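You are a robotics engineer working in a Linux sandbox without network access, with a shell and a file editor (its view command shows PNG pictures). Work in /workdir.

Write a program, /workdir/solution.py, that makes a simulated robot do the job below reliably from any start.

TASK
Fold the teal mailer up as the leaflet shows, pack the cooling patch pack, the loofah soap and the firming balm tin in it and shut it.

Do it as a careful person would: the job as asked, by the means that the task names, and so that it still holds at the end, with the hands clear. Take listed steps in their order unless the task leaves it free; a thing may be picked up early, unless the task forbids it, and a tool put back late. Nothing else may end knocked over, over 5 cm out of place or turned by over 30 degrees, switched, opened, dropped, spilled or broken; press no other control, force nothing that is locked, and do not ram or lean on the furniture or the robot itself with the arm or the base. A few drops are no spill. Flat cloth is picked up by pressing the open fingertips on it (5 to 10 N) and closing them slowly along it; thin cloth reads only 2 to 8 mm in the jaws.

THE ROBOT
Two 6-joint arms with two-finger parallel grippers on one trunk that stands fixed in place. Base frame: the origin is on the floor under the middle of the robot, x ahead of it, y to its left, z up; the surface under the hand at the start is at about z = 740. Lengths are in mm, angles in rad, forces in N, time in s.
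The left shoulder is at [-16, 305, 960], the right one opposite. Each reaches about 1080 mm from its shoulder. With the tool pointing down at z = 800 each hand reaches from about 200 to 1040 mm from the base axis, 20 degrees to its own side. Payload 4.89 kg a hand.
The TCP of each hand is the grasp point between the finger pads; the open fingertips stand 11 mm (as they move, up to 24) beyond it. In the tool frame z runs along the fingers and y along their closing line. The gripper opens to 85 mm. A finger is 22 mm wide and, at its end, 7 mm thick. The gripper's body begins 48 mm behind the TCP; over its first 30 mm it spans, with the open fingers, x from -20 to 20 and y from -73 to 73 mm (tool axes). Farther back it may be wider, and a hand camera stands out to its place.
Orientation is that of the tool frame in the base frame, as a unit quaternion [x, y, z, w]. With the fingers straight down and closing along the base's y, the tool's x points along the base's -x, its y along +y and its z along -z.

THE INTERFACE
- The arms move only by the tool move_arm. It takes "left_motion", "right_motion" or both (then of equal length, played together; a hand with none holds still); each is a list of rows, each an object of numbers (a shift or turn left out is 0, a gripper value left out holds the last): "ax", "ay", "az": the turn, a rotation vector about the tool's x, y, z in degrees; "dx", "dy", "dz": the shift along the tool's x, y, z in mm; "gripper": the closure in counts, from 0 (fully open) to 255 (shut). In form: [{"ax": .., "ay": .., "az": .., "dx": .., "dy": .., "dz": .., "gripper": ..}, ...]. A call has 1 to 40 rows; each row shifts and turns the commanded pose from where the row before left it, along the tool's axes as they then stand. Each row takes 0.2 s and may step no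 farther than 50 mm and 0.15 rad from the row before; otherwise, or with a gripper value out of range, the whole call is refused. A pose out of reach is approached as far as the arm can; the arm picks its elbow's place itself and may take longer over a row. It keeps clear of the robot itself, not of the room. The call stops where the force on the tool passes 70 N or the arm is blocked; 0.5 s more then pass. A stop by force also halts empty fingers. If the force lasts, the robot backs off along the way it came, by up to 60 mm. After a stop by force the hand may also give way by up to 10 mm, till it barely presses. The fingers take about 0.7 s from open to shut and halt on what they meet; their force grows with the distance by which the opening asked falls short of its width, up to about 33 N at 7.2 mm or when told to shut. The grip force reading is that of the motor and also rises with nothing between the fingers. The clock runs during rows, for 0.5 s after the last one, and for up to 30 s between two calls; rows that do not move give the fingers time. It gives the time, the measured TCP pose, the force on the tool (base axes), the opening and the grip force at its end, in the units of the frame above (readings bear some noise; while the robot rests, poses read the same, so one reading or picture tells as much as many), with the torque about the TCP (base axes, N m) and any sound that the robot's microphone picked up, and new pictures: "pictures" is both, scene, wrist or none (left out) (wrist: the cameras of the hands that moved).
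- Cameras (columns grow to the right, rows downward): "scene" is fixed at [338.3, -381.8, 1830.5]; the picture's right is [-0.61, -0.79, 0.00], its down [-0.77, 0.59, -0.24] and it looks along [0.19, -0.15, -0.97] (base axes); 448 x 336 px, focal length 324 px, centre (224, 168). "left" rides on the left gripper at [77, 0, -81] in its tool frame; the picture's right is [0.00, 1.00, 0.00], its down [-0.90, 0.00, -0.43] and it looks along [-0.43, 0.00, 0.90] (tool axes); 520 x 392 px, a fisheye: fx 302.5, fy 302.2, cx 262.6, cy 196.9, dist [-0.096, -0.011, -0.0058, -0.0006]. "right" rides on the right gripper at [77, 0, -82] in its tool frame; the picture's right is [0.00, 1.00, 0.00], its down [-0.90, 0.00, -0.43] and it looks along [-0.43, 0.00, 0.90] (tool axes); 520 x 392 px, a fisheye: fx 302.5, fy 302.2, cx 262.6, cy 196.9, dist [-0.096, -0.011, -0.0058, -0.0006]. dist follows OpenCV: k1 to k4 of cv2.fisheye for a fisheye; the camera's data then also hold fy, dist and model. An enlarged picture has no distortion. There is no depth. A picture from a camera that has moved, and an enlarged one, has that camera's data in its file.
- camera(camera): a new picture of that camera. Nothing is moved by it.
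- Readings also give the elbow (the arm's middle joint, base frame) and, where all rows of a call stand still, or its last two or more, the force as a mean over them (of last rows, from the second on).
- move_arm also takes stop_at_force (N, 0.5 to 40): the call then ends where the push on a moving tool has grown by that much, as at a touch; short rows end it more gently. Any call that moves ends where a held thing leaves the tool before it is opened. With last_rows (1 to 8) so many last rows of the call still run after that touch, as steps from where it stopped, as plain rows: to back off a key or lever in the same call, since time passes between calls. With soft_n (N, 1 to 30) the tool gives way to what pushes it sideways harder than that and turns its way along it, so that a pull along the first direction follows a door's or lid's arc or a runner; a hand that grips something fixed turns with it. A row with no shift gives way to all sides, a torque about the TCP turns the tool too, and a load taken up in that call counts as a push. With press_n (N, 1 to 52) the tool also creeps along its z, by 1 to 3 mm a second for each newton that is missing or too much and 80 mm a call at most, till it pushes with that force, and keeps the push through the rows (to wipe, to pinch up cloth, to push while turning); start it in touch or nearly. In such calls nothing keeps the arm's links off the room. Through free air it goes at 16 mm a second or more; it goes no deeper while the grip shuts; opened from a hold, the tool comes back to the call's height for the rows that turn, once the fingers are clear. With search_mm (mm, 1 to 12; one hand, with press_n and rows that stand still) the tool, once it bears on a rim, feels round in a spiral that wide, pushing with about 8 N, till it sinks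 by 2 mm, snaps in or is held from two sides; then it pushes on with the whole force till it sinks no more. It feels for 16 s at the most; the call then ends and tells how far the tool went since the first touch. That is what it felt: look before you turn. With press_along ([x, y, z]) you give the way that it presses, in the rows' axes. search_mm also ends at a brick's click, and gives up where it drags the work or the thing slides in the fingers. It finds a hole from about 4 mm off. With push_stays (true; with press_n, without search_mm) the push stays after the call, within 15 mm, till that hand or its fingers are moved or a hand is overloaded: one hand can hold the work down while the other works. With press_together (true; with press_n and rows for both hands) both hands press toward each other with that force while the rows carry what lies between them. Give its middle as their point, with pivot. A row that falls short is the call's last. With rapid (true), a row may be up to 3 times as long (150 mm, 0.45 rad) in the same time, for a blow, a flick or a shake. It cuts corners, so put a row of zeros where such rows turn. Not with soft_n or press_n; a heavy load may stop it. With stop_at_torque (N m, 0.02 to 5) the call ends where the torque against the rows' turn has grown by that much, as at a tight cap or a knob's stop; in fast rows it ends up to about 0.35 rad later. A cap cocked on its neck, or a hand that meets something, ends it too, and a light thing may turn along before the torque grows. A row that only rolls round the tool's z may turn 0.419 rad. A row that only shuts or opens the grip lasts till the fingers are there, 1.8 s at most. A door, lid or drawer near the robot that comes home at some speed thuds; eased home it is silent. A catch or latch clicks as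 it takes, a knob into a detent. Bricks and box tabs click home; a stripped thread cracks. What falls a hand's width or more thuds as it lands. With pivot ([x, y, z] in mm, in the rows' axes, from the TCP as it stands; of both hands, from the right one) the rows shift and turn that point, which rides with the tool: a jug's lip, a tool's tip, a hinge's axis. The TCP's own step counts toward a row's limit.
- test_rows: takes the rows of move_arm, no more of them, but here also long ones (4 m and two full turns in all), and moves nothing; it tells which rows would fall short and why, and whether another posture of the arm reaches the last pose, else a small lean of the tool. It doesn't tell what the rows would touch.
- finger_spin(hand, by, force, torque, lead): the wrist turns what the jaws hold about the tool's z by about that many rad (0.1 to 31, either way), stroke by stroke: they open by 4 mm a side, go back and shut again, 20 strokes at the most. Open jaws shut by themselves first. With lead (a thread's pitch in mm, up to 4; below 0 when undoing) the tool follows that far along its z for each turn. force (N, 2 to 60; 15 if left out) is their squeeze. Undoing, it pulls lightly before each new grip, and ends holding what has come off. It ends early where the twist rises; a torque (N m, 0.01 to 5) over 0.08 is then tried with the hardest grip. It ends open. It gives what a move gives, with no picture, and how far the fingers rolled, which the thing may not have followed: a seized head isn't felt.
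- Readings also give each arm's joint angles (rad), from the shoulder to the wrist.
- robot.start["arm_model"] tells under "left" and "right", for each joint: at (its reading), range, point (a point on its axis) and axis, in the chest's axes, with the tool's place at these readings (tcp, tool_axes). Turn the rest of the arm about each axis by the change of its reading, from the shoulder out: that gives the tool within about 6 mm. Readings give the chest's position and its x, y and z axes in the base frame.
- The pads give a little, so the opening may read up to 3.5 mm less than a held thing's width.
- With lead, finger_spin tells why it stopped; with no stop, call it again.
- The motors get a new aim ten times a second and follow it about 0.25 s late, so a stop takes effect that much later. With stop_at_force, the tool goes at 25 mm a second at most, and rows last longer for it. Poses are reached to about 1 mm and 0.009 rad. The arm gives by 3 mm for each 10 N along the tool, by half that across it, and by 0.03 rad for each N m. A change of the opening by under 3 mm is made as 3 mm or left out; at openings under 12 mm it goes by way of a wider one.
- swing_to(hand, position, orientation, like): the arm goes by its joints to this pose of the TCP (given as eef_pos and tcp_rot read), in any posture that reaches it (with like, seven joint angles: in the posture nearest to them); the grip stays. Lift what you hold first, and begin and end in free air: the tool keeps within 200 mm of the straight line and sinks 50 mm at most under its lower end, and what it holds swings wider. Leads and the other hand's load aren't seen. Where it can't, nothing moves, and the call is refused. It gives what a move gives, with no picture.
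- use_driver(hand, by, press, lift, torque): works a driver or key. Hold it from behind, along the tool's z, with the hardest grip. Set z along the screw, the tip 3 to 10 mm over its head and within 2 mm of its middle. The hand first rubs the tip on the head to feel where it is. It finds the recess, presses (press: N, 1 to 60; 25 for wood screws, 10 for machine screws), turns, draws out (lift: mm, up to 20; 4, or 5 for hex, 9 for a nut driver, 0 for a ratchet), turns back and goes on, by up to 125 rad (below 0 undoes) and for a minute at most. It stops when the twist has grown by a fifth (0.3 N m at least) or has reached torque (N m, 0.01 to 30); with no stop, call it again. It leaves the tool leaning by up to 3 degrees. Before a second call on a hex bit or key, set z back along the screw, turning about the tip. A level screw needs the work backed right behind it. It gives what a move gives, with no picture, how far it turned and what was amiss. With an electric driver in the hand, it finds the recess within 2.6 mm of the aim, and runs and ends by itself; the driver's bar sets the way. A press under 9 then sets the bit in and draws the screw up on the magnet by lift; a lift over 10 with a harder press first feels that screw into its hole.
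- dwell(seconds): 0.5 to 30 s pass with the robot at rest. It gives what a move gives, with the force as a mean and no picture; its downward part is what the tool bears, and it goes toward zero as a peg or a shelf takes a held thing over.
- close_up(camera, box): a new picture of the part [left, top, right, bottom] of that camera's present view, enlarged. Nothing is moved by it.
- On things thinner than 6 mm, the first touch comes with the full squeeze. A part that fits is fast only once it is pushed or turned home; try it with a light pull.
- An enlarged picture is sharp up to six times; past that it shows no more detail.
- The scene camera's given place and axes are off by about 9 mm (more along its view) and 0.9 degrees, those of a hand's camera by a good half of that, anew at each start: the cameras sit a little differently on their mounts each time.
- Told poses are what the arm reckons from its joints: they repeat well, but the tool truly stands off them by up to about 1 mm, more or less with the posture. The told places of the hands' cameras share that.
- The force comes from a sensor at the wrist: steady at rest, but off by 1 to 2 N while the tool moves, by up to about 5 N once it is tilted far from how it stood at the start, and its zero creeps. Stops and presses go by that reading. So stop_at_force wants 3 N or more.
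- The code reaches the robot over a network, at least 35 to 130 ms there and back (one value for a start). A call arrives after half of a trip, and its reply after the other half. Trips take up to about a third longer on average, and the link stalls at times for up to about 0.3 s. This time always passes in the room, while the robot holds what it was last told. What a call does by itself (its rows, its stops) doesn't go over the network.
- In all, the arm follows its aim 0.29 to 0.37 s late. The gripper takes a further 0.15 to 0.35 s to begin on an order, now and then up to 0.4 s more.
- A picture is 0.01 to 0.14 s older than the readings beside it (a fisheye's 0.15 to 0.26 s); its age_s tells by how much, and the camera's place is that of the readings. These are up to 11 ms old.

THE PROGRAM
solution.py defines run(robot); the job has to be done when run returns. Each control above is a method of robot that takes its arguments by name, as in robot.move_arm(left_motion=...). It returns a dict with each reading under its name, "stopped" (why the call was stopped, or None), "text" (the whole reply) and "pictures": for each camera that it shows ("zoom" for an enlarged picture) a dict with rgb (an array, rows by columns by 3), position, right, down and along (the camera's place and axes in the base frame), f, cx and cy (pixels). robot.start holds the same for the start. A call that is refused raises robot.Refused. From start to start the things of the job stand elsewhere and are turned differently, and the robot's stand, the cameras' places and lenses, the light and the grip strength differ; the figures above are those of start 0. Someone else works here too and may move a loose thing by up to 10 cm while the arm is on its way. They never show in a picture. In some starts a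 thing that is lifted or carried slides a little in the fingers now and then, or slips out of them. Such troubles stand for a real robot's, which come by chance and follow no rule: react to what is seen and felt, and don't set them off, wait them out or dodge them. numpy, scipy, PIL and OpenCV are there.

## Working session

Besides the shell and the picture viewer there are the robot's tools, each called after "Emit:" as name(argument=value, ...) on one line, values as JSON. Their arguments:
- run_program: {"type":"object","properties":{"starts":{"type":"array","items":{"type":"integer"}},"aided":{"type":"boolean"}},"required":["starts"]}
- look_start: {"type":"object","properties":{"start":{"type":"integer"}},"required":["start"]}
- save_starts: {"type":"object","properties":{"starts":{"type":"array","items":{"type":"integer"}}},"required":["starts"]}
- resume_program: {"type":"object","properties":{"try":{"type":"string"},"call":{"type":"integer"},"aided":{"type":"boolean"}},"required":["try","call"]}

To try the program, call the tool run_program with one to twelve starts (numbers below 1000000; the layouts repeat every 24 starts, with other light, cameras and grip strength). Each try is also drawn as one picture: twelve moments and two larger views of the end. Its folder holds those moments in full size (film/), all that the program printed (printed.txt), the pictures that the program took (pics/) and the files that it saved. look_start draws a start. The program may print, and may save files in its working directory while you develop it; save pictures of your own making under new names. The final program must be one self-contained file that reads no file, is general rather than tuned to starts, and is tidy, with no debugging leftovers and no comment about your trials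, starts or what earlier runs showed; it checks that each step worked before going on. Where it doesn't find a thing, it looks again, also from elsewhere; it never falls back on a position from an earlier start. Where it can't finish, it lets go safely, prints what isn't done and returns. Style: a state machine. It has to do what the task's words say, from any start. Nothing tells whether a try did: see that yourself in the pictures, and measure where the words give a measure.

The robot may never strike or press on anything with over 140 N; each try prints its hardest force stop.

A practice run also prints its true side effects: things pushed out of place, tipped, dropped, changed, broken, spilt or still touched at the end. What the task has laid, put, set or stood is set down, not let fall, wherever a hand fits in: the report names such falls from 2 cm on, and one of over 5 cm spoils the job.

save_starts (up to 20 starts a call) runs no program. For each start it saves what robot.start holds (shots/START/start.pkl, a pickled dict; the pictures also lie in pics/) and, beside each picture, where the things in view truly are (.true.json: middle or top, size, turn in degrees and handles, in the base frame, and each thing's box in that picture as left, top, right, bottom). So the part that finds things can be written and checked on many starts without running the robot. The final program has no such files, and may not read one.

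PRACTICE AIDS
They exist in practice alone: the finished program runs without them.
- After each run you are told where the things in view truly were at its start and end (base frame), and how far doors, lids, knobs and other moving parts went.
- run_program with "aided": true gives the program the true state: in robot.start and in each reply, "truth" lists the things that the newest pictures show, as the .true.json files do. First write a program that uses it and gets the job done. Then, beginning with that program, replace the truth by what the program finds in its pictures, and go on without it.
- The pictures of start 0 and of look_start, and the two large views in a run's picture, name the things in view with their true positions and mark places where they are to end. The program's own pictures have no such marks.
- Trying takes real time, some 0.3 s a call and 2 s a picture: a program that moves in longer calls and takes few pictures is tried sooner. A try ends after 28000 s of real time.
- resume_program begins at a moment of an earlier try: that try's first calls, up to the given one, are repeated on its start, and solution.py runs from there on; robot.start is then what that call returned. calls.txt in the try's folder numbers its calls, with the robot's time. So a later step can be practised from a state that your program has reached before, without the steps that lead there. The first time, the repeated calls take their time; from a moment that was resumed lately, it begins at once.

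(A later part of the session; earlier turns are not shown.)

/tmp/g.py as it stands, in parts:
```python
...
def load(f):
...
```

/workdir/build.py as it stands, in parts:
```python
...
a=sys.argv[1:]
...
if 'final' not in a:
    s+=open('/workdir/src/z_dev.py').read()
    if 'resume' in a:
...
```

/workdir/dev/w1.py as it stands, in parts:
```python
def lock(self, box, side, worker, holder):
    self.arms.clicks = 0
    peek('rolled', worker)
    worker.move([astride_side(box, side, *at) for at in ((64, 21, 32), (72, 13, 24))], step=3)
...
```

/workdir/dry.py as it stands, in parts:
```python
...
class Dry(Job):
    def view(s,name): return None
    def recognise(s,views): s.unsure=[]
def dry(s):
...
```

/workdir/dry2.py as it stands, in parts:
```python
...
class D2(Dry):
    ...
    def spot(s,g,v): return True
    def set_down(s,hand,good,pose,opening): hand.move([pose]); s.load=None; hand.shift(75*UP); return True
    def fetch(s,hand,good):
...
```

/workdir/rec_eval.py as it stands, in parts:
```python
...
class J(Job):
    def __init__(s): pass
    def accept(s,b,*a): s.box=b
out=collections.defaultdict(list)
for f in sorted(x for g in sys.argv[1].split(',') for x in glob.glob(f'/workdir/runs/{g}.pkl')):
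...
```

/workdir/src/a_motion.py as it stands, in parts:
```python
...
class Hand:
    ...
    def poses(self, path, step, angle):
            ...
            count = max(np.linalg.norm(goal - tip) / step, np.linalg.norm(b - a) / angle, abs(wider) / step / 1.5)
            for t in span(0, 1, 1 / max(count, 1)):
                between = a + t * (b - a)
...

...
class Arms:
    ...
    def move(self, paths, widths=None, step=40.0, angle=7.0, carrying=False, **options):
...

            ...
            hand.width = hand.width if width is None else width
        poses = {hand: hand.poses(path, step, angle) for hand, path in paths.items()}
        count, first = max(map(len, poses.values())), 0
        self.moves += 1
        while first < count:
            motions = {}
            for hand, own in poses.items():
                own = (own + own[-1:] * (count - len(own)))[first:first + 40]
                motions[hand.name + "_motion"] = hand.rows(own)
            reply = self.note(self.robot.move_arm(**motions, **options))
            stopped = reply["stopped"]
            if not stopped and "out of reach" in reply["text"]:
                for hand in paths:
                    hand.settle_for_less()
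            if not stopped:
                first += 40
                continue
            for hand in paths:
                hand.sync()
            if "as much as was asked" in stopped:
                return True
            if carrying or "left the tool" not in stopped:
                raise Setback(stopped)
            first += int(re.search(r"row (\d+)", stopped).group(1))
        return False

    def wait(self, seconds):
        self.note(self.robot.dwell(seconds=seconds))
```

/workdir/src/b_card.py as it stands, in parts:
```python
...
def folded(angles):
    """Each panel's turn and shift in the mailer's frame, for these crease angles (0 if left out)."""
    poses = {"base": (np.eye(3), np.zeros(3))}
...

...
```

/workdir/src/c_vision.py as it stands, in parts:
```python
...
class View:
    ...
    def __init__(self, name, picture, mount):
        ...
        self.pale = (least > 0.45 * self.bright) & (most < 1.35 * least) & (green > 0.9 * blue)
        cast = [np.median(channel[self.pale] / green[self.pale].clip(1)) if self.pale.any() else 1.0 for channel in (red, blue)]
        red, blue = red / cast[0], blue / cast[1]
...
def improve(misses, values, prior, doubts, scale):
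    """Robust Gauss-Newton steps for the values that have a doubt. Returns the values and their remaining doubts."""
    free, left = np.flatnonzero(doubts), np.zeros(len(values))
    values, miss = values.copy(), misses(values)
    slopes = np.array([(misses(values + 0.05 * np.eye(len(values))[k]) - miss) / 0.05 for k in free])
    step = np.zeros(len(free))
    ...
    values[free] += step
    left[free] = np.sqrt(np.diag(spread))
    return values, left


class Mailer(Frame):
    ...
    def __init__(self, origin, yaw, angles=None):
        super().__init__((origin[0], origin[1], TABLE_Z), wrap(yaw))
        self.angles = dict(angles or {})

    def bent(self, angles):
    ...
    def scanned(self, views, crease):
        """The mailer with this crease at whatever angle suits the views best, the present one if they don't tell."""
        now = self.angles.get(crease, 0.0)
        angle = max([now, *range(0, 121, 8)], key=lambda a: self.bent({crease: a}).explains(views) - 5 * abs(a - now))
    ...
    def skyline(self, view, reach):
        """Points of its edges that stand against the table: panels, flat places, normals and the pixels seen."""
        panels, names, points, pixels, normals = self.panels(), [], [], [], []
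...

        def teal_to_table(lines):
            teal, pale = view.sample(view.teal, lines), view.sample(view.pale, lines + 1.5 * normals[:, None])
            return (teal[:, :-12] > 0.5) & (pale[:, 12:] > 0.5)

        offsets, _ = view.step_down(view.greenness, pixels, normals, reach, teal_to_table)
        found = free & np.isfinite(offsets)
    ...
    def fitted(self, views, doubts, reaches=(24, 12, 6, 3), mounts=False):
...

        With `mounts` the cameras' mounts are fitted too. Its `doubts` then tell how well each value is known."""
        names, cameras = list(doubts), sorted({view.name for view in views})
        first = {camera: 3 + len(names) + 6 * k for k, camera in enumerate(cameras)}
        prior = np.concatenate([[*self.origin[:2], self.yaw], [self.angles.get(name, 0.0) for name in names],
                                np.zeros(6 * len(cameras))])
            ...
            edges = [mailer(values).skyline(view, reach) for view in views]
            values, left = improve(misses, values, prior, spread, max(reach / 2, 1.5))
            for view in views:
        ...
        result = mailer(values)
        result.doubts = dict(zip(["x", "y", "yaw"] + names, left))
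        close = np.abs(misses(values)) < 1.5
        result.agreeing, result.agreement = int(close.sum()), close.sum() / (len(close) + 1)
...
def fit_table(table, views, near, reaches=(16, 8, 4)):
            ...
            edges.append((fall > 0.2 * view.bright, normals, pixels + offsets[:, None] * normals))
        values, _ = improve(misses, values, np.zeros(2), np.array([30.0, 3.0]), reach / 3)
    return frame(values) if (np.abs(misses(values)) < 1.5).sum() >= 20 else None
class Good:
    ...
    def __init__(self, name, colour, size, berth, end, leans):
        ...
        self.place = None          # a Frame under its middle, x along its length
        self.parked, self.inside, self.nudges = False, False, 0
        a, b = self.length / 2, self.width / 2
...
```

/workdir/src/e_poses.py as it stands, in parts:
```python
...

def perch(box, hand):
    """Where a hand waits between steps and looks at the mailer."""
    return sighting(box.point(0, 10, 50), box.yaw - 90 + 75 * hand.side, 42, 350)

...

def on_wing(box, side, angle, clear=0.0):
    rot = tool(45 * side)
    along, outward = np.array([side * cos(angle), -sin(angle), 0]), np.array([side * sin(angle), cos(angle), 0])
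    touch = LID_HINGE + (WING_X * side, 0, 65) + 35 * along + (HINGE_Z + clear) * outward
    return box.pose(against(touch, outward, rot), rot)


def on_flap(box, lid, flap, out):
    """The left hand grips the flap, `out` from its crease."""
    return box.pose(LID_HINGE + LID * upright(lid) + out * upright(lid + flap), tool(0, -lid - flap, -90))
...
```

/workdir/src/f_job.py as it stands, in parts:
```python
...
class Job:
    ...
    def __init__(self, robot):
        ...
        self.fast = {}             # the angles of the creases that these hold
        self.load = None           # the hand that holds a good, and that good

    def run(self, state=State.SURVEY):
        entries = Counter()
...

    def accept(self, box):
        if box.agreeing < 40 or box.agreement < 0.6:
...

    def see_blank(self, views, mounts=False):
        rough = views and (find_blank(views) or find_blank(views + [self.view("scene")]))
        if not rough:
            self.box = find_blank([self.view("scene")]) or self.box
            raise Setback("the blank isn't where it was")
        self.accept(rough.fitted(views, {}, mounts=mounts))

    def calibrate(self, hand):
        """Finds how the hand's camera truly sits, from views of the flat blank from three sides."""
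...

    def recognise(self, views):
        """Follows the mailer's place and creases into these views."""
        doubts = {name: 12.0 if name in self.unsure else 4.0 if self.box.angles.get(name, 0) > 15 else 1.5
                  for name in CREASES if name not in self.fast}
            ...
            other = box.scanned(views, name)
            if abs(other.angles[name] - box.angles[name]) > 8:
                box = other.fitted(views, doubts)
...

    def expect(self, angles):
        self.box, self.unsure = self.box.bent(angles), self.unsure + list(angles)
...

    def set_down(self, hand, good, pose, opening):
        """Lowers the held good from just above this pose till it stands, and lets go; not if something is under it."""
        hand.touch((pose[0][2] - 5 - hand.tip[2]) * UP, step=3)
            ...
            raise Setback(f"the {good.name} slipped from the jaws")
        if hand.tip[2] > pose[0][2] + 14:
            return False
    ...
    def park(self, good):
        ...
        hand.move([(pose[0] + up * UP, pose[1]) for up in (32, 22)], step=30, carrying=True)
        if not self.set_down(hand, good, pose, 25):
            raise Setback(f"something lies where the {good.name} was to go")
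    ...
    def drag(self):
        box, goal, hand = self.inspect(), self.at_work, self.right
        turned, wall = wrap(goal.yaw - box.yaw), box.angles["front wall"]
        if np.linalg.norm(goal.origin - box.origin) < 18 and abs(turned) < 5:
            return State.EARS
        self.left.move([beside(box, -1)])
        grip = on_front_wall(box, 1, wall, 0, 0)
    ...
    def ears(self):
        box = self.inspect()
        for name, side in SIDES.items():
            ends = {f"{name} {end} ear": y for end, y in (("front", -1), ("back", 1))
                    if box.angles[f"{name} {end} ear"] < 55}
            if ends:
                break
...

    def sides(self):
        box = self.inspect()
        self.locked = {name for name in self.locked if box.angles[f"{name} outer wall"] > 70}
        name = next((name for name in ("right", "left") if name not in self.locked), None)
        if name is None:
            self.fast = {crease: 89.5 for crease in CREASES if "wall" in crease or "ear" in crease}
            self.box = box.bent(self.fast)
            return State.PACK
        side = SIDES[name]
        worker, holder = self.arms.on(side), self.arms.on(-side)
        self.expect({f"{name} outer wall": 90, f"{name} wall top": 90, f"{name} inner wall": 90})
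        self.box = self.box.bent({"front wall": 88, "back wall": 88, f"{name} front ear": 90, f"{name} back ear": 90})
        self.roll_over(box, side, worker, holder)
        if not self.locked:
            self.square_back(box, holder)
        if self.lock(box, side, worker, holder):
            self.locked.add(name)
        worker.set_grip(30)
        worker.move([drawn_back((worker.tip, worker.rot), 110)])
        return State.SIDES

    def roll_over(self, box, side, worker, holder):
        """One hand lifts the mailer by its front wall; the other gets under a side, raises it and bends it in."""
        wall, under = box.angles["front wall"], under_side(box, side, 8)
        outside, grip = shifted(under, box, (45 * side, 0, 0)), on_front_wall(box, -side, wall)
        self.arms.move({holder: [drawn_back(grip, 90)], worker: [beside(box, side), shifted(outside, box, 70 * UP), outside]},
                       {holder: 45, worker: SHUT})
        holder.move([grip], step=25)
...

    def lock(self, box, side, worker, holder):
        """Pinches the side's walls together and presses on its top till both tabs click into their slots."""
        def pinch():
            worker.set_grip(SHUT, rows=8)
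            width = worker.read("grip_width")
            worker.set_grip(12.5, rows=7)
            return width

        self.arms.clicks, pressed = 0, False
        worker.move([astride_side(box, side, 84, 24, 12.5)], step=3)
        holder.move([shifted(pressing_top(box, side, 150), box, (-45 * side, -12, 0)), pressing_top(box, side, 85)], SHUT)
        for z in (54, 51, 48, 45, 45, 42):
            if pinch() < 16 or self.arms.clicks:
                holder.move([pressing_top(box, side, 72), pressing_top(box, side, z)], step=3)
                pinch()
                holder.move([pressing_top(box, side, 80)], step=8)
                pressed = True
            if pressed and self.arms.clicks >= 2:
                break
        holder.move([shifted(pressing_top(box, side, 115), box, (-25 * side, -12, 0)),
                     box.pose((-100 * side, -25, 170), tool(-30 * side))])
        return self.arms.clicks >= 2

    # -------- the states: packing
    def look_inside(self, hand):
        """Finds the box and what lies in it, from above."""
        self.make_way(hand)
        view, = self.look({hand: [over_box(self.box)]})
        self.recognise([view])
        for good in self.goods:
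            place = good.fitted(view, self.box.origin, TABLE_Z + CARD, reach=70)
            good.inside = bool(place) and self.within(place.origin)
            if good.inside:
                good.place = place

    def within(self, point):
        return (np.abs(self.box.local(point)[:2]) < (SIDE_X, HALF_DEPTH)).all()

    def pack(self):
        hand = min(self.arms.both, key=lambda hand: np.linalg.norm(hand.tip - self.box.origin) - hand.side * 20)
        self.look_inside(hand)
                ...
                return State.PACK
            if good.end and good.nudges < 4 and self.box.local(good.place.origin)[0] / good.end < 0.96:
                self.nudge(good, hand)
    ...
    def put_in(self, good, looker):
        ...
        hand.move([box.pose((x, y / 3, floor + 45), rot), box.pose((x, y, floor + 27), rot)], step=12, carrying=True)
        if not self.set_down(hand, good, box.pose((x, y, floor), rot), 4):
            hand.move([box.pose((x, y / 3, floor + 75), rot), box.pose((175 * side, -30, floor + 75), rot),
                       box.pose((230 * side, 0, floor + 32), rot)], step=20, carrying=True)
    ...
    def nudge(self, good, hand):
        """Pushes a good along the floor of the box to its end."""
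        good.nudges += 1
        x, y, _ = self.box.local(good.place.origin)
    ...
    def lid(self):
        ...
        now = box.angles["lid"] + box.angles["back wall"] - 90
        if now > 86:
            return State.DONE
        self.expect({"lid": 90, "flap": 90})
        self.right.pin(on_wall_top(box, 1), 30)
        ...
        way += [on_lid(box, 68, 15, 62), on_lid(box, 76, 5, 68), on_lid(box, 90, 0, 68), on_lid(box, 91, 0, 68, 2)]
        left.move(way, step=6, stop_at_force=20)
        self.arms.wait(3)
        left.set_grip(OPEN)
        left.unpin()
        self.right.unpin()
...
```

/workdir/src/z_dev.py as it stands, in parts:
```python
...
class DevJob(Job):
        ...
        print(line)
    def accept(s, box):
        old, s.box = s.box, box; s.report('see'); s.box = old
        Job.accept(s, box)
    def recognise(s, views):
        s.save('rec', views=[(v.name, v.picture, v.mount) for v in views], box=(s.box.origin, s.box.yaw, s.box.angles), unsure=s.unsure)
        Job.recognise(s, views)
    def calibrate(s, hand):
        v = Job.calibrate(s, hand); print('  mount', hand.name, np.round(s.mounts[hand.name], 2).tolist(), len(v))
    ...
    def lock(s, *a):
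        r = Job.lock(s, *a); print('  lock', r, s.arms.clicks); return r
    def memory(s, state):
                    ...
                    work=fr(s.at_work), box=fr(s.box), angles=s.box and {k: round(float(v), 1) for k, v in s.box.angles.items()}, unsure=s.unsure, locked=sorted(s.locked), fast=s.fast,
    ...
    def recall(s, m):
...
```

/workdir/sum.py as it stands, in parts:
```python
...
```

View /tmp/m.png

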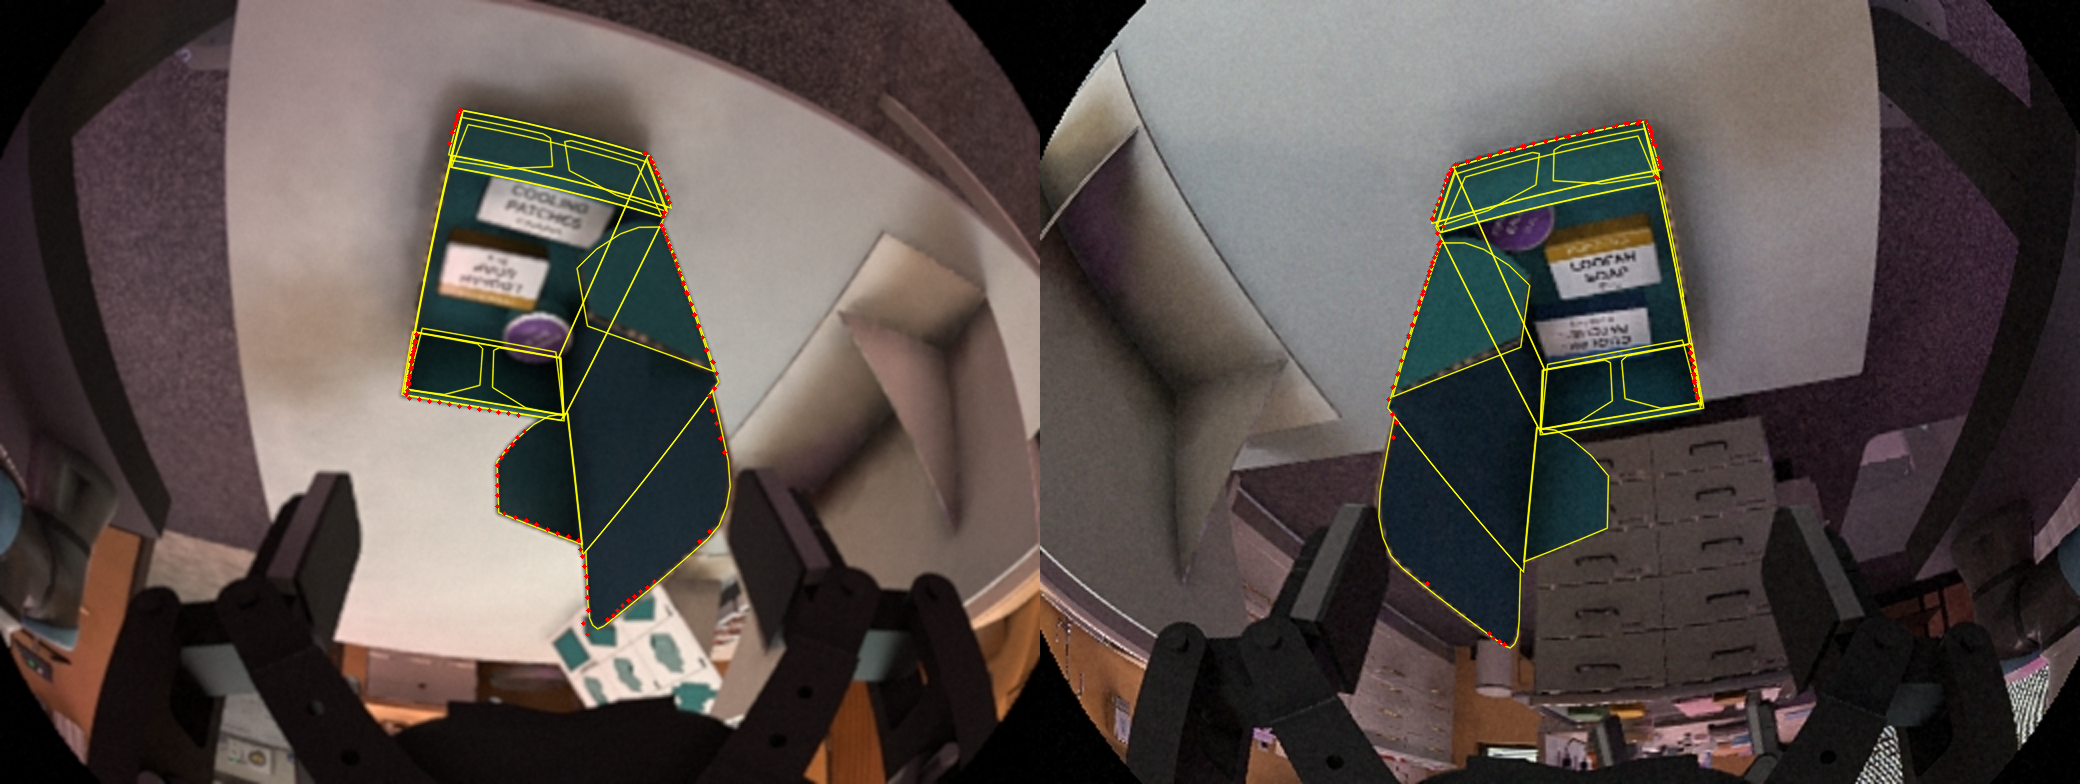

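```bash
cd /workdir && cp src/c_vision.py /tmp/c_old.py && python3 - <<'E'
p='src/c_vision.py'; s=open(p).read()
s=s.replace('''        def teal_to_table(lines):
            teal, pale = view.sample(view.teal, lines), view.sample(view.pale, lines + 1.5 * normals[:, None])
            return (teal[:, :-12] > 0.5) & (pale[:, 12:] > 0.5)

        offsets, _ = view.step_down(view.greenness, pixels, normals, reach, teal_to_table)''','''        def teal_ends(lines):
            teal, ground = view.sample(view.teal, lines), view.sample(view.ground, lines + 1.5 * normals[:, None])
            return (teal[:, :-12] > 0.5) & (ground[:, 12:] > 0.5)

        offsets, _ = view.step_down(view.greenness, pixels, normals, reach, teal_ends)''')
s=s.replace('''        cast = [np.median''','''        rows, columns = np.indices(red.shape)
        by_fingers = (rows > picture["cy"] + 25) & (np.abs(columns - picture["cx"]) > 55) | (rows > picture["cy"] + 160)
        self.ground = self.pale | (green < red + 1) & ~by_fingers
        cast = [np.median''')
s=s.replace("Points of its edges that stand against the table:","Points of its edges that stand against the ground:")
open(p,'w').write(s)
E
G='051_start1[78]/rec_*,051_start4/rec_[01][0-8]*,051_start14/rec_[01][0-3]*,050_start9/rec_*,048_start0/rec_[01]*'
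python3 rec_eval.py $G -v > /tmp/o.txt; tail -10 /tmp/o.txt; grep -E "pkl.*[A-Za-z][+-][0-9][0-9]" /tmp/o.txt | cut -c1-140;  python3 rec_pert.py '051_start18/rec_*,051_start2/rec_209,048_start0/rec_1[0-4]*,051_start17/rec_1*,051_start17/rec_3[5-9]*'
```

```text
LIFT_BACK  8 mean [  0.7   0.7   0.3   1.6 379.9  97.5] max [1.  1.2 0.8 2.4] min [346.   94.9]
FRONT_WALL 3 mean [  0.6   0.8   0.3   2.4 269.7  96.6] max [0.9 1.  0.5 2.7] min [248.   95.4]
BACK_WALL  5 mean [  0.4   1.    0.2   7.1 219.6  86.7] max [ 0.9  1.5  0.5 12.6] min [188.   80.5]
DRAG       5 mean [  0.5   1.    0.2   6.8 222.8  87.2] max [ 1.1  1.6  0.5 14.1] min [210.   80.1]
EARS       9 mean [  0.6   0.7   0.1   6.6 313.7  92.3] max [1.  1.5 0.3 8.6] min [270.   86.8]
SIDES      7 mean [  0.3   0.4   0.4  19.6 299.   83.2] max [ 0.9  1.1  0.9 48.5] min [276.   74.4]
PACK       34 mean [ 1.  11.8  0.3  5.4 60.  58. ] max [ 1.7 14.3  1.7  6.6] min [49.  47.7]
WINGS      9 mean [  0.3   0.3   0.3   1.6 256.3  75. ] max [0.8 0.7 0.8 3.1] min [230.   67.4]
FLAP       3 mean [  0.4   0.7   0.3   2.3 251.7  74.7] max [0.5 1.1 0.5 3. ] min [243.   73.6]
LID        3 mean [  0.6   0.2   0.3  53.6 301.   79.6] max [ 0.8  0.4  0.6 53.9] min [290.   76.7]
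048_start0/rec_122.pkl BACK_WALL [-0.3 -0.1 -0.5] 233 0.85 FW+12
048_start0/rec_132.pkl DRAG [ 0.3 -0.5  0.2] 229 0.84 FW+11
048_start0/rec_192.pkl SIDES [-0.5  0.4  0.3] 317 0.91 LFE+7 LBE+7 RFE-7 RBE-7 RWT-48 RIW+14
050_start9/rec_219.pkl SIDES [-0.1  0.2  0.3] 322 0.79 LOW-8 LIW+11 RFE-7 RWT+6
050_start9/rec_338.pkl LID [0.3 0.1 0.1] 311 0.81 L+54 F+14 LWi+8 RWi+6
051_start14/rec_112.pkl BACK_WALL [-0.9 -1.5 -0.1] 214 0.8 FW+13
051_start14/rec_122.pkl DRAG [-0.3 -1.6  0.4] 213 0.8 FW+14
051_start17/rec_211.pkl SIDES [ 0.4  0.4 -0. ] 287 0.81 LFE-6 LBE-7 LWT-41 RFE-7 RBE-8 RWT+8 RIW-8
051_start17/rec_408.pkl LID [0.8 0.4 0.6] 302 0.81 L+53 F+13 LWi+7 RWi+7
051_start18/rec_212.pkl SIDES [-0.4  0.1 -0.5] 276 0.74 L+6 LFE-6 LBE-7 LOW-10 LWT-6 LIW+14 RFE-6 RBE-8
051_start18/rec_328.pkl LID [-0.8  0.1  0.2] 290 0.77 L+54 F+12 LWi+7 RWi+7
051_start17/rec_351.pkl PACK 0 [0. 0.] 0 err [0.7 9.3 0.8] 53 0.49
051_start17/rec_351.pkl PACK 100 [64.5 76.4] -2 err [0.7 9.3 0.8] 53 0.49
051_start18/rec_215.pkl PACK 0 [0. 0.] 0 err [-0.2 13.3 -0.8] 64 0.67
051_start18/rec_215.pkl PACK 40 [ 14.6 -37.2] 2 err [-0.3  9.9 -0.4] 46 0.52
051_start18/rec_215.pkl PACK 100 [-93.3  36.1] 1 err [-0.2  5.2  0. ] 51 0.49
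051_start18/rec_229.pkl PACK 0 [0. 0.] 0 err [-0.7 12.3 -1.7] 55 0.57
051_start18/rec_229.pkl PACK 15 [ 1.6 14.9] 1 err [-0.5 12.5 -1.5] 57 0.61
051_start18/rec_229.pkl PACK 40 [-1.4 40. ] 7 err [-0.6 13.3 -0.6] 56 0.7
051_start18/rec_229.pkl PACK 100 [12.2 99.3] 4 err [-0.7 12.1 -1.8] 57 0.6
051_start18/rec_236.pkl PACK 0 [0. 0.] 0 err [ 0.2  5.8 -1. ] 51 0.64
051_start18/rec_236.pkl PACK 40 [ 18.6 -35.4] 3 err [ 0.2  5.1 -0.8] 48 0.46
051_start18/rec_236.pkl PACK 100 [23.8 97.1] -17 err [ 0.2  5.1 -0.8] 48 0.45
051_start18/rec_250.pkl PACK 0 [0. 0.] 0 err [ 0.   6.7 -1.5] 49 0.66
051_start18/rec_250.pkl PACK 15 [-13.5   6.5] -1 err [ 0.1 12.5 -1.6] 57 0.61
051_start18/rec_250.pkl PACK 40 [-15.2  37. ] 6 err [ 0.1 13.3 -0.7] 58 0.72
051_start18/rec_250.pkl PACK 100 [-52.2  85.3] -4 err [ 0.1  5.  -0.8] 49 0.46
051_start18/rec_257.pkl PACK 15 [ 7.6 12.9] 3 err [ 0.1 13.  -0.9] 52 0.57
051_start18/rec_257.pkl PACK 40 [19.8 34.8] -10 err [ 0.1 13.1 -0.8] 53 0.58
051_start18/rec_257.pkl PACK 100 [-46.2  88.7] -17 err [ 0.  12.9 -1. ] 51 0.55
051_start18/rec_271.pkl PACK 40 [ 35.8 -17.8] -5 err [-0.   3.4 -1. ] 55 0.5
051_start18/rec_271.pkl PACK 100 [ 97.3 -22.9] -2 err [-0.   3.8 -0.9] 46 0.43
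051_start18/rec_328.pkl LID 100 [100.    0.1] 14 err [92.5  1.3 -1.1] 102 0.84
22 of 136 0.2695976127596462
```

```bash
cd /workdir && python3 - <<'E'
p='src/c_vision.py'; s=open(p).read()
s=s.replace('''        self.ground = self.pale | (green < red + 1) & ~by_fingers
''','''        dull = ((green < red + 1) & ~by_fingers).astype(np.uint8)
        self.ground = self.pale | (cv2.morphologyEx(dull, cv2.MORPH_OPEN, np.ones((11, 11))) > 0)
''')
open(p,'w').write(s)
E
G='051_start1[78]/rec_*,051_start4/rec_[01][0-8]*,051_start14/rec_[01][0-3]*,050_start9/rec_*,048_start0/rec_[01]*'
python3 rec_eval.py $G -v > /tmp/o.txt; tail -10 /tmp/o.txt;  python3 rec_pert.py '051_start18/rec_*,051_start2/rec_209,048_start0/rec_1[0-4]*,051_start17/rec_1*,051_start17/rec_3[5-9]*' | tail
```

```text
LIFT_BACK  8 mean [  0.7   0.7   0.3   1.6 377.9  97.6] max [1.  1.3 0.8 2.6] min [343.   95.3]
FRONT_WALL 3 mean [  0.6   0.9   0.3   2.4 268.3  97.2] max [0.9 1.1 0.5 2.8] min [248.   97.1]
BACK_WALL  5 mean [  0.4   1.    0.2   7.1 217.8  86.9] max [ 0.9  1.5  0.5 12.6] min [187.   79.9]
DRAG       5 mean [  0.5   1.    0.2   6.8 221.6  87. ] max [ 1.1  1.6  0.5 14.1] min [206.   79.7]
EARS       9 mean [  0.6   0.7   0.1   6.6 316.   92.3] max [1.  1.5 0.3 8.7] min [278.   87.9]
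SIDES      7 mean [  0.3   0.4   0.4  19.6 297.4  83.1] max [ 0.9  1.1  0.9 48.5] min [276.   74.6]
PACK       34 mean [ 0.9  1.1  0.2  1.5 62.1 83.6] max [1.6 1.9 0.7 1.7] min [52.  67.5]
WINGS      9 mean [  0.3   0.3   0.3   1.5 255.   74.9] max [0.8 0.7 0.8 3.1] min [228.   67.3]
FLAP       3 mean [  0.4   0.7   0.3   2.3 251.7  75. ] max [0.5 1.1 0.5 3. ] min [241.   74.2]
LID        3 mean [  0.6   0.2   0.3  53.6 301.   79.6] max [ 0.8  0.4  0.6 53.9] min [290.   76.7]
051_start18/rec_328.pkl LID 100 [100.    0.1] 14 err [92.5  1.3 -1.1] 102 0.84
1 of 136 0.3263498965431662
```

```bash
cd /workdir && python3 - <<'E'
p='src/c_vision.py'; s=open(p).read()
s=s.replace('''        self.angles = dict(angles or {})
''','''        self.angles = {**dict.fromkeys(CREASES, 0.0), **(angles or {})}
        self.angles["lid"] = min(self.angles["lid"], 92.0)     # there it lies on the walls
''')
s=s.replace("self.angles.get(crease, 0.0)","self.angles[crease]").replace("self.angles.get(name, 0.0) for name in names","self.angles[name] for name in names")
s=s.replace('''        With `mounts` the cameras' mounts are fitted too. Its `doubts` then tell how well each value is known."""''','''        With `mounts` the cameras' mounts are fitted too."""''')
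s=s.replace('''        result.doubts = dict(zip(["x", "y", "yaw"] + names, left))
''','')
s=s.replace("values, left = improve(misses, values, prior, spread","values = improve(misses, values, prior, spread").replace("values, _ = improve(","values = improve(")
s=s.replace('''    """Robust Gauss-Newton steps for the values that have a doubt. Returns the values and their remaining doubts."""
    free, left = np.flatnonzero(doubts), np.zeros(len(values))
    values, miss = values.copy(), misses(values)
''','''    """The values after robust Gauss-Newton steps for those that have a doubt."""
    free, values, miss = np.flatnonzero(doubts), values.copy(), misses(values)
''').replace('''    left[free] = np.sqrt(np.diag(spread))
    return values, left
''','''    return values
''')
open(p,'w').write(s)
p='src/b_card.py'; s=open(p).read()
s=s.replace("angles.get(name, 0.0)","angles[name]").replace("for these crease angles (0 if left out).","for these crease angles.")
open(p,'w').write(s)
p='src/f_job.py'; s=open(p).read()
s=s.replace("self.box.angles.get(name, 0)","self.box.angles[name]")
open(p,'w').write(s)
E
cat > /tmp/t13.py <<'E'
import sys,time; sys.argv=['x','none']
exec(open('/workdir/rec_eval.py').read())
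for f in ('051_start18/rec_328','051_start17/rec_408','050_start9/rec_338'):
    d=pickle.load(open(f'runs/{f}.pkl','rb')); t=d['truth']['teal mailer']; fast={c:89.5 for c in CREASES if 'wall' in c or 'ear' in c}; out=[]
    for lid,flap in ((None,0),(87,90),(84,95),(80,100),(70,105),(60,45),(30,45),(5,45)):
        V=[]
        for n,p,m in d['views']:
            p=dict(p)
            if lid:
                b=Mailer(t['centre'],t['yaw'],{**d['box'][2],'lid':lid,'flap':flap}); v=View(n,p,m)
                c=v.fill(at_height(FACES[k], z) @ r.T + s for k,(r,s) in b.panels().items() for z in (0,CARD) if k in('lid','flap','left wing','right wing'))
                c=cv2.GaussianBlur(cv2.erode(c.astype(np.float32),np.ones((2,2))),(0,0),0.8)[...,None]; p['rgb']=(p['rgb']*(1-c)+c*np.array([25,70,70])).astype(np.uint8)
            V.append(View(n,p,m))
        j=J(); j.box=Mailer(*d['box']); j.unsure=d['unsure']; j.fast=fast; j.recognise(V); b=j.box
        out.append(f"{lid}:{b.angles['lid']:.0f}/{b.angles['flap']:.0f}({b.agreement:.2f})")
    print(f,*out)
E
python3 /tmp/t13.py
```

```text
051_start18/rec_328 None:90/90(0.73) 87:90/90(0.72) 84:90/90(0.70) 80:78/97(0.69) 70:69/102(0.64) 60:60/45(0.60) 30:30/53(0.64) 5:4/51(0.69)
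051_start17/rec_408 None:90/90(0.75) 87:90/90(0.74) 84:90/90(0.74) 80:78/97(0.69) 70:69/102(0.67) 60:60/44(0.64) 30:30/47(0.67) 5:4/50(0.69)
050_start9/rec_338 None:90/90(0.76) 87:90/90(0.68) 84:90/90(0.67) 80:78/97(0.65) 70:69/102(0.63) 60:60/45(0.57) 30:30/57(0.67) 5:4/51(0.67)
```

```bash
cd /workdir && python3 - <<'E'
p='src/a_motion.py'; s=open(p).read()
old=s[s.index("        poses = {hand: hand.poses(path, step, angle) for hand, path in paths.items()}"):s.index("    def wait(self, seconds):")]
new='''        self.moves += 1
        while any(paths.values()):
            poses = {hand: hand.poses(path or [(hand.tip, None)], step, angle) for hand, path in paths.items()}
            count = min(max(map(len, poses.values())), 40)
            motions = {hand.name + "_motion": hand.rows((own + own[-1:] * count)[:count]) for hand, own in poses.items()}
            reply = self.note(self.robot.move_arm(**motions, **options))
            if stopped := reply["stopped"]:
                for hand in paths:
                    hand.sync()
                if "as much as was asked" in stopped:
                    return True
                if carrying or "left the tool" not in stopped:
                    raise Setback(stopped)
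                count = min(int(re.search(r"row (\\d+)", stopped).group(1)), count - 1)
            elif "out of reach" in reply["text"]:
                for hand in paths:
                    hand.settle_for_less()
            paths = {hand: own[count:] for hand, own in poses.items()}
        return False

'''
s=s.replace(old,new)
s=s.replace("for t in span(0, 1, 1 / max(count, 1)):","for t in span(0, 1, 1.001 / max(count, 1)):")
open(p,'w').write(s)

p='src/e_poses.py'; s=open(p).read()
s=s.replace('''def perch(box, hand):
    """Where a hand waits between steps and looks at the mailer."""
    return sighting(box.point(0, 10, 50), box.yaw - 90 + 75 * hand.side, 42, 350)''','''def perch(box, hand, swung=0.0):
    """Where a hand waits between steps and looks at the mailer."""
    return sighting(box.point(0, 10, 50), box.yaw - 90 + (75 + swung) * hand.side, 42, 350)''')
old=s[s.index("def on_wing("):s.index("def on_flap(")]
s=s.replace(old,'''def on_wing(box, side, angle, clear=0.0):
    """A finger on the outer face of a wing folded by this angle."""
    rot, lid = tool(45 * side), turn((1, 0, 0), box.angles["lid"])
    along, outward = lid @ (side * cos(angle), -sin(angle), 0), lid @ (side * sin(angle), cos(angle), 0)
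    touch = LID_HINGE + lid @ (WING_X * side, 0, 65) + 35 * along + (HINGE_Z + clear) * outward
    return box.pose(against(touch, outward, rot), rot)


''')
open(p,'w').write(s)

p='src/f_job.py'; s=open(p).read()
old=s[s.index("    def accept(self, box):"):s.index("    def see_blank(")]
s=s.replace(old,'''    def accept(self, box, least):
        """Takes a fit over if at least so many points of its edges, and most of them, agree with the pictures."""
        if box.agreeing < least or box.agreement < 0.55:
            return False
        self.box, self.unsure = box, []
        return True

''')
old=s[s.index("    def see_blank("):s.index("    def calibrate(")]
s=s.replace(old,'''    def see_blank(self, views, mounts=False):
        rough = views and (find_blank(views) or find_blank(views + [self.view("scene")]))
        if not (rough and self.accept(rough.fitted(views, {}, mounts=mounts), 80)):
            self.box = rough or find_blank([self.view("scene")]) or self.box
            raise Setback("the blank isn't where it was")

''')
old=s[s.index("    def recognise("):s.index("    def expect(")]
s=s.replace(old,'''    def recognise(self, views, least):
        """Follows the mailer's place and creases into these views; tells whether it is seen well."""
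        doubts = {name: 12.0 if name in self.unsure else 4.0 if self.box.angles[name] > 15 else 1.5
                  for name in CREASES if name not in self.fast}
        box = self.box.fitted(views, doubts)
        if box.agreement < 0.8 or box.agreeing < 1.5 * least:
            box = max(box, self.box.searched(views).fitted(views, doubts), key=lambda fit: fit.agreeing)
        for name in self.unsure:
            other = box.scanned(views, name)
            if abs(other.angles[name] - box.angles[name]) > 8:
                box = other.fitted(views, doubts)
        return self.accept(box, least)

    def inspect(self):
        """The mailer as both hands see it from their perches, or failing that from beside them."""
        for swung in (0, -15, 15):
            if self.inspected == self.arms.moves:
                break
            views = self.look({hand: [perch(self.box, hand, swung)] for hand in self.arms.both})
            if self.recognise(views, 130):
                self.inspected = self.arms.moves
            else:
                self.box = self.box.searched(views + [self.view("scene")])
        if self.inspected != self.arms.moves:
            raise Setback("the mailer doesn't look as it should")
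        return self.box

    def astray(self, by):
        """Whether the mailer stands farther than this from where it is worked on."""
        return (np.linalg.norm(self.at_work.origin - self.box.origin) > by
                or abs(wrap(self.at_work.yaw - self.box.yaw)) > by / 3.6)

''')
s=s.replace('''        turned, wall = wrap(goal.yaw - box.yaw), box.angles["front wall"]
        if np.linalg.norm(goal.origin - box.origin) < 18 and abs(turned) < 5:
            return State.EARS
''','''        if not self.astray(18):
            return State.EARS
        turned, wall = wrap(goal.yaw - box.yaw), box.angles["front wall"]
''')
s=s.replace('''        box = self.inspect()
        for name, side in SIDES.items():
            ends''','''        box = self.inspect()
        if self.astray(50):
            return State.DRAG
        for name, side in SIDES.items():
            ends''')
old=s[s.index("    def sides(self):"):s.index("    def roll_over(")]
s=s.replace(old,'''    def sides(self):
        box = self.inspect()
        if self.astray(50):
            return State.DRAG
        self.locked = {name for name in self.locked if box.angles[f"{name} outer wall"] > 70}
        name = next((name for name in ("right", "left") if name not in self.locked), None)
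        if name is None:
            self.fast = {crease: 89.5 for crease in CREASES if "wall" in crease or "ear" in crease}
            self.box = box.bent(self.fast)
            return State.PACK
        if box.angles[f"{name} outer wall"] > 25:
            raise Setback(f"the {name} side is left half rolled")
        side = SIDES[name]
        worker, holder = self.arms.on(side), self.arms.on(-side)
        self.expect({f"{name} outer wall": 90, f"{name} wall top": 90, f"{name} inner wall": 90})
        self.box = self.box.bent({"front wall": 88, "back wall": 88, f"{name} front ear": 90, f"{name} back ear": 90})
        self.roll_over(box, side, worker, holder)
        if not self.locked:
            self.square_back(box, holder)
        if self.lock(box, side, worker, holder):
            self.locked.add(name)
            self.unsure = [f"{name} outer wall"]
        worker.set_grip(30)
        worker.move([drawn_back((worker.tip, worker.rot), 110)])
        return State.SIDES

''')
old=s[s.index("    def lock(self"):s.index("    # -------- the states: packing")]
s=s.replace(old,'''    def lock(self, box, side, worker, holder):
        """Pinches the side's walls together and presses on its top till both tabs click into their slots.

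        The tabs scrape over the floor on their way, and ride on a little each time that the pinch is eased."""
        def pinch():
            worker.set_grip(SHUT, rows=8)
            width = worker.read("grip_width")
            worker.set_grip(12.5, rows=7)
            return width

        self.arms.clicks, depths = 0, [54, 51, 48, 45, 45, 42]
        for z in (15, 12, 19):
            worker.move([astride_side(box, side, *at) for at in ((64, z + 7, 32), (72, z, 24), (84, z, 12.5))], step=3)
            if any(pinch() < 16 for _ in range(3)):
                break
        holder.move([shifted(pressing_top(box, side, 150), box, (-45 * side, -12, 0)), pressing_top(box, side, 85)], SHUT)
        for z in depths:
            holder.move([pressing_top(box, side, 72), pressing_top(box, side, z)], step=3)
            pinch()
            holder.move([pressing_top(box, side, 80)], step=8)
            if self.arms.clicks >= 2:
                break
            pinch()
        holder.move([shifted(pressing_top(box, side, 115), box, (-25 * side, -12, 0)),
                     box.pose((-100 * side, -25, 170), tool(-30 * side))])
        return self.arms.clicks >= 2

'''.replace("        self.arms.clicks, depths = 0, [54, 51, 48, 45, 45, 42]\n","        self.arms.clicks = 0\n").replace("for z in depths:","for z in (54, 51, 48, 45, 45, 42):"))
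old=s[s.index("    def look_inside("):s.index("    def within(")]
s=s.replace(old,'''    def look_inside(self, hand):
        """Finds the box and what lies in it, from above."""
        self.make_way(hand)
        view, = self.look({hand: [over_box(self.box)]})
        if not self.recognise([view], 35):
            hand.move([at_rest(hand)])
            self.inspect()
            raise Setback("the box wasn't where it had been seen")
        for good in self.goods:
            place = good.fitted(view, self.box.origin, TABLE_Z + CARD, reach=70)
            if place and self.within(place.origin):
                good.place, good.inside = place, True
            elif good.inside:
                good.pushes = 0        # set down in the box, it lies askew or under another

''')
s=s.replace("if good.end and good.nudges < 4 and self","if good.end and good.pushes and self").replace("good.nudges += 1","good.pushes -= 1")
s=s.replace('''        if not self.set_down(hand, good, box.pose((x, y, floor), rot), 4):
''','''        good.inside = self.set_down(hand, good, box.pose((x, y, floor), rot), 4, 22)
        if not good.inside:
''')
s=s.replace('''    def set_down(self, hand, good, pose, opening):
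        """Lowers the held good from just above this pose till it stands, and lets go; not if something is under it."""''','''    def set_down(self, hand, good, pose, opening, highest):
        """Lowers the held good from just above this pose till it stands, and lets go; not if it stands too high."""''')
s=s.replace("if hand.tip[2] > pose[0][2] + 14:","if hand.tip[2] > pose[0][2] + highest:").replace("self.set_down(hand, good, pose, 25):","self.set_down(hand, good, pose, 25, 12):")
s=s.replace('''        box = self.inspect()
        name = next((name for name in ("right", "left") if box.angles[f"{name} wing"] < 83), None)
''','''        box = self.inspect()
        if self.astray(50):
            return State.DRAG
        name = next((name for name in ("right", "left") if box.angles[f"{name} wing"] < 83), None)
''')
s=s.replace('''        if now > 86:
            return State.DONE
''','''        if now > 86 and self.home:
            return State.DONE
        if now < 40 and min(box.angles["left wing"], box.angles["right wing"]) < 81:
            return State.WINGS
''')
s=s.replace('''        left.move(way, step=6, stop_at_force=20)
        self.arms.wait(3)
''','''        left.move(way, step=6, stop_at_force=20)
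        self.arms.wait(3)
        self.home = left.measured()[0][2] < way[-2][0][2] + 4
''')
s=s.replace('''        self.load = None           # the hand that holds a good, and that good
''','''        self.load = None           # the hand that holds a good, and that good
        self.home = False          # whether the lid was felt to go all the way down
''')
open(p,'w').write(s)
p='src/c_vision.py'; s=open(p).read()
s=s.replace("self.parked, self.inside, self.nudges = False, False, 0","self.parked, self.inside, self.pushes = False, False, 4")
open(p,'w').write(s)
p='src/z_dev.py'; s=open(p).read()
s=s.replace("g.nudges","g.pushes")
s=s.replace('''    def accept(s, box):
        old, s.box = s.box, box; s.report('see'); s.box = old
        Job.accept(s, box)
    def recognise(s, views):''','''    def accept(s, box, least):
        old, s.box = s.box, box; s.report('see'); s.box = old
        ok = Job.accept(s, box, least)
        if not ok: print('  REJECTED')
        return ok
    def recognise(s, views, least):''').replace("        Job.recognise(s, views)\n","        return Job.recognise(s, views, least)\n")
s=s.replace('''        r = Job.lock(s, *a); print('  lock', r, s.arms.clicks); return r''','''        w = a[2]; old = w.set_grip; ws = []
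        def sg(width, rows=5):
            r = old(width, rows)
            if width == SHUT: ws.append(f"{w.read('grip_width'):.0f}" + '*' * s.arms.clicks)
            return r
        w.set_grip = sg
        try: r = Job.lock(s, *a)
        finally: del w.set_grip
        print('  lock', r, *ws); return r''')
open(p,'w').write(s)
s=open('rec_eval.py').read()
s=s.replace("def accept(s,b,*a): s.box=b","def accept(s,b,*a): s.box=b\n    def recognise(s,v): Job.recognise(s,v,130 if len(v)>1 else 35)")
open('rec_eval.py','w').write(s)
s=open('dry.py').read().replace("def recognise(s,views): s.unsure=[]","def recognise(s,views,least): s.unsure=[]; return True")
open('dry.py','w').write(s)
s=open('dry2.py').read().replace("def set_down(s,hand,good,pose,opening)","def set_down(s,hand,good,pose,*a)")
open('dry2.py','w').write(s)
s=open('sum.py').read().replace("or 'lock False' in l","or '  lock ' in l or 'REJECTED' in l").replace("if seen[key]<3:","if seen[key]<3 or 'lock' in l:")
open('sum.py','w').write(s)
E
python3 dry.py 0 3 14; python3 dry2.py 0 5; ./build.py
```

```text
0 edge 130 work [190. 200.] 0 t584 | shoulder -7 r:inspect
3 edge 460 work [460. 140.] -24 t585 |
14 edge 490 work [450. 140.] -32 t587 | stretch 10 r:back_wall
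0 edge 130 work [190. 200.] 0 pushes 3 parked 2 missing 0 t146 |
5 edge 560 work [520. 140.] -24 pushes 2 parked 3 missing 0 t126 |
1752 lines
```

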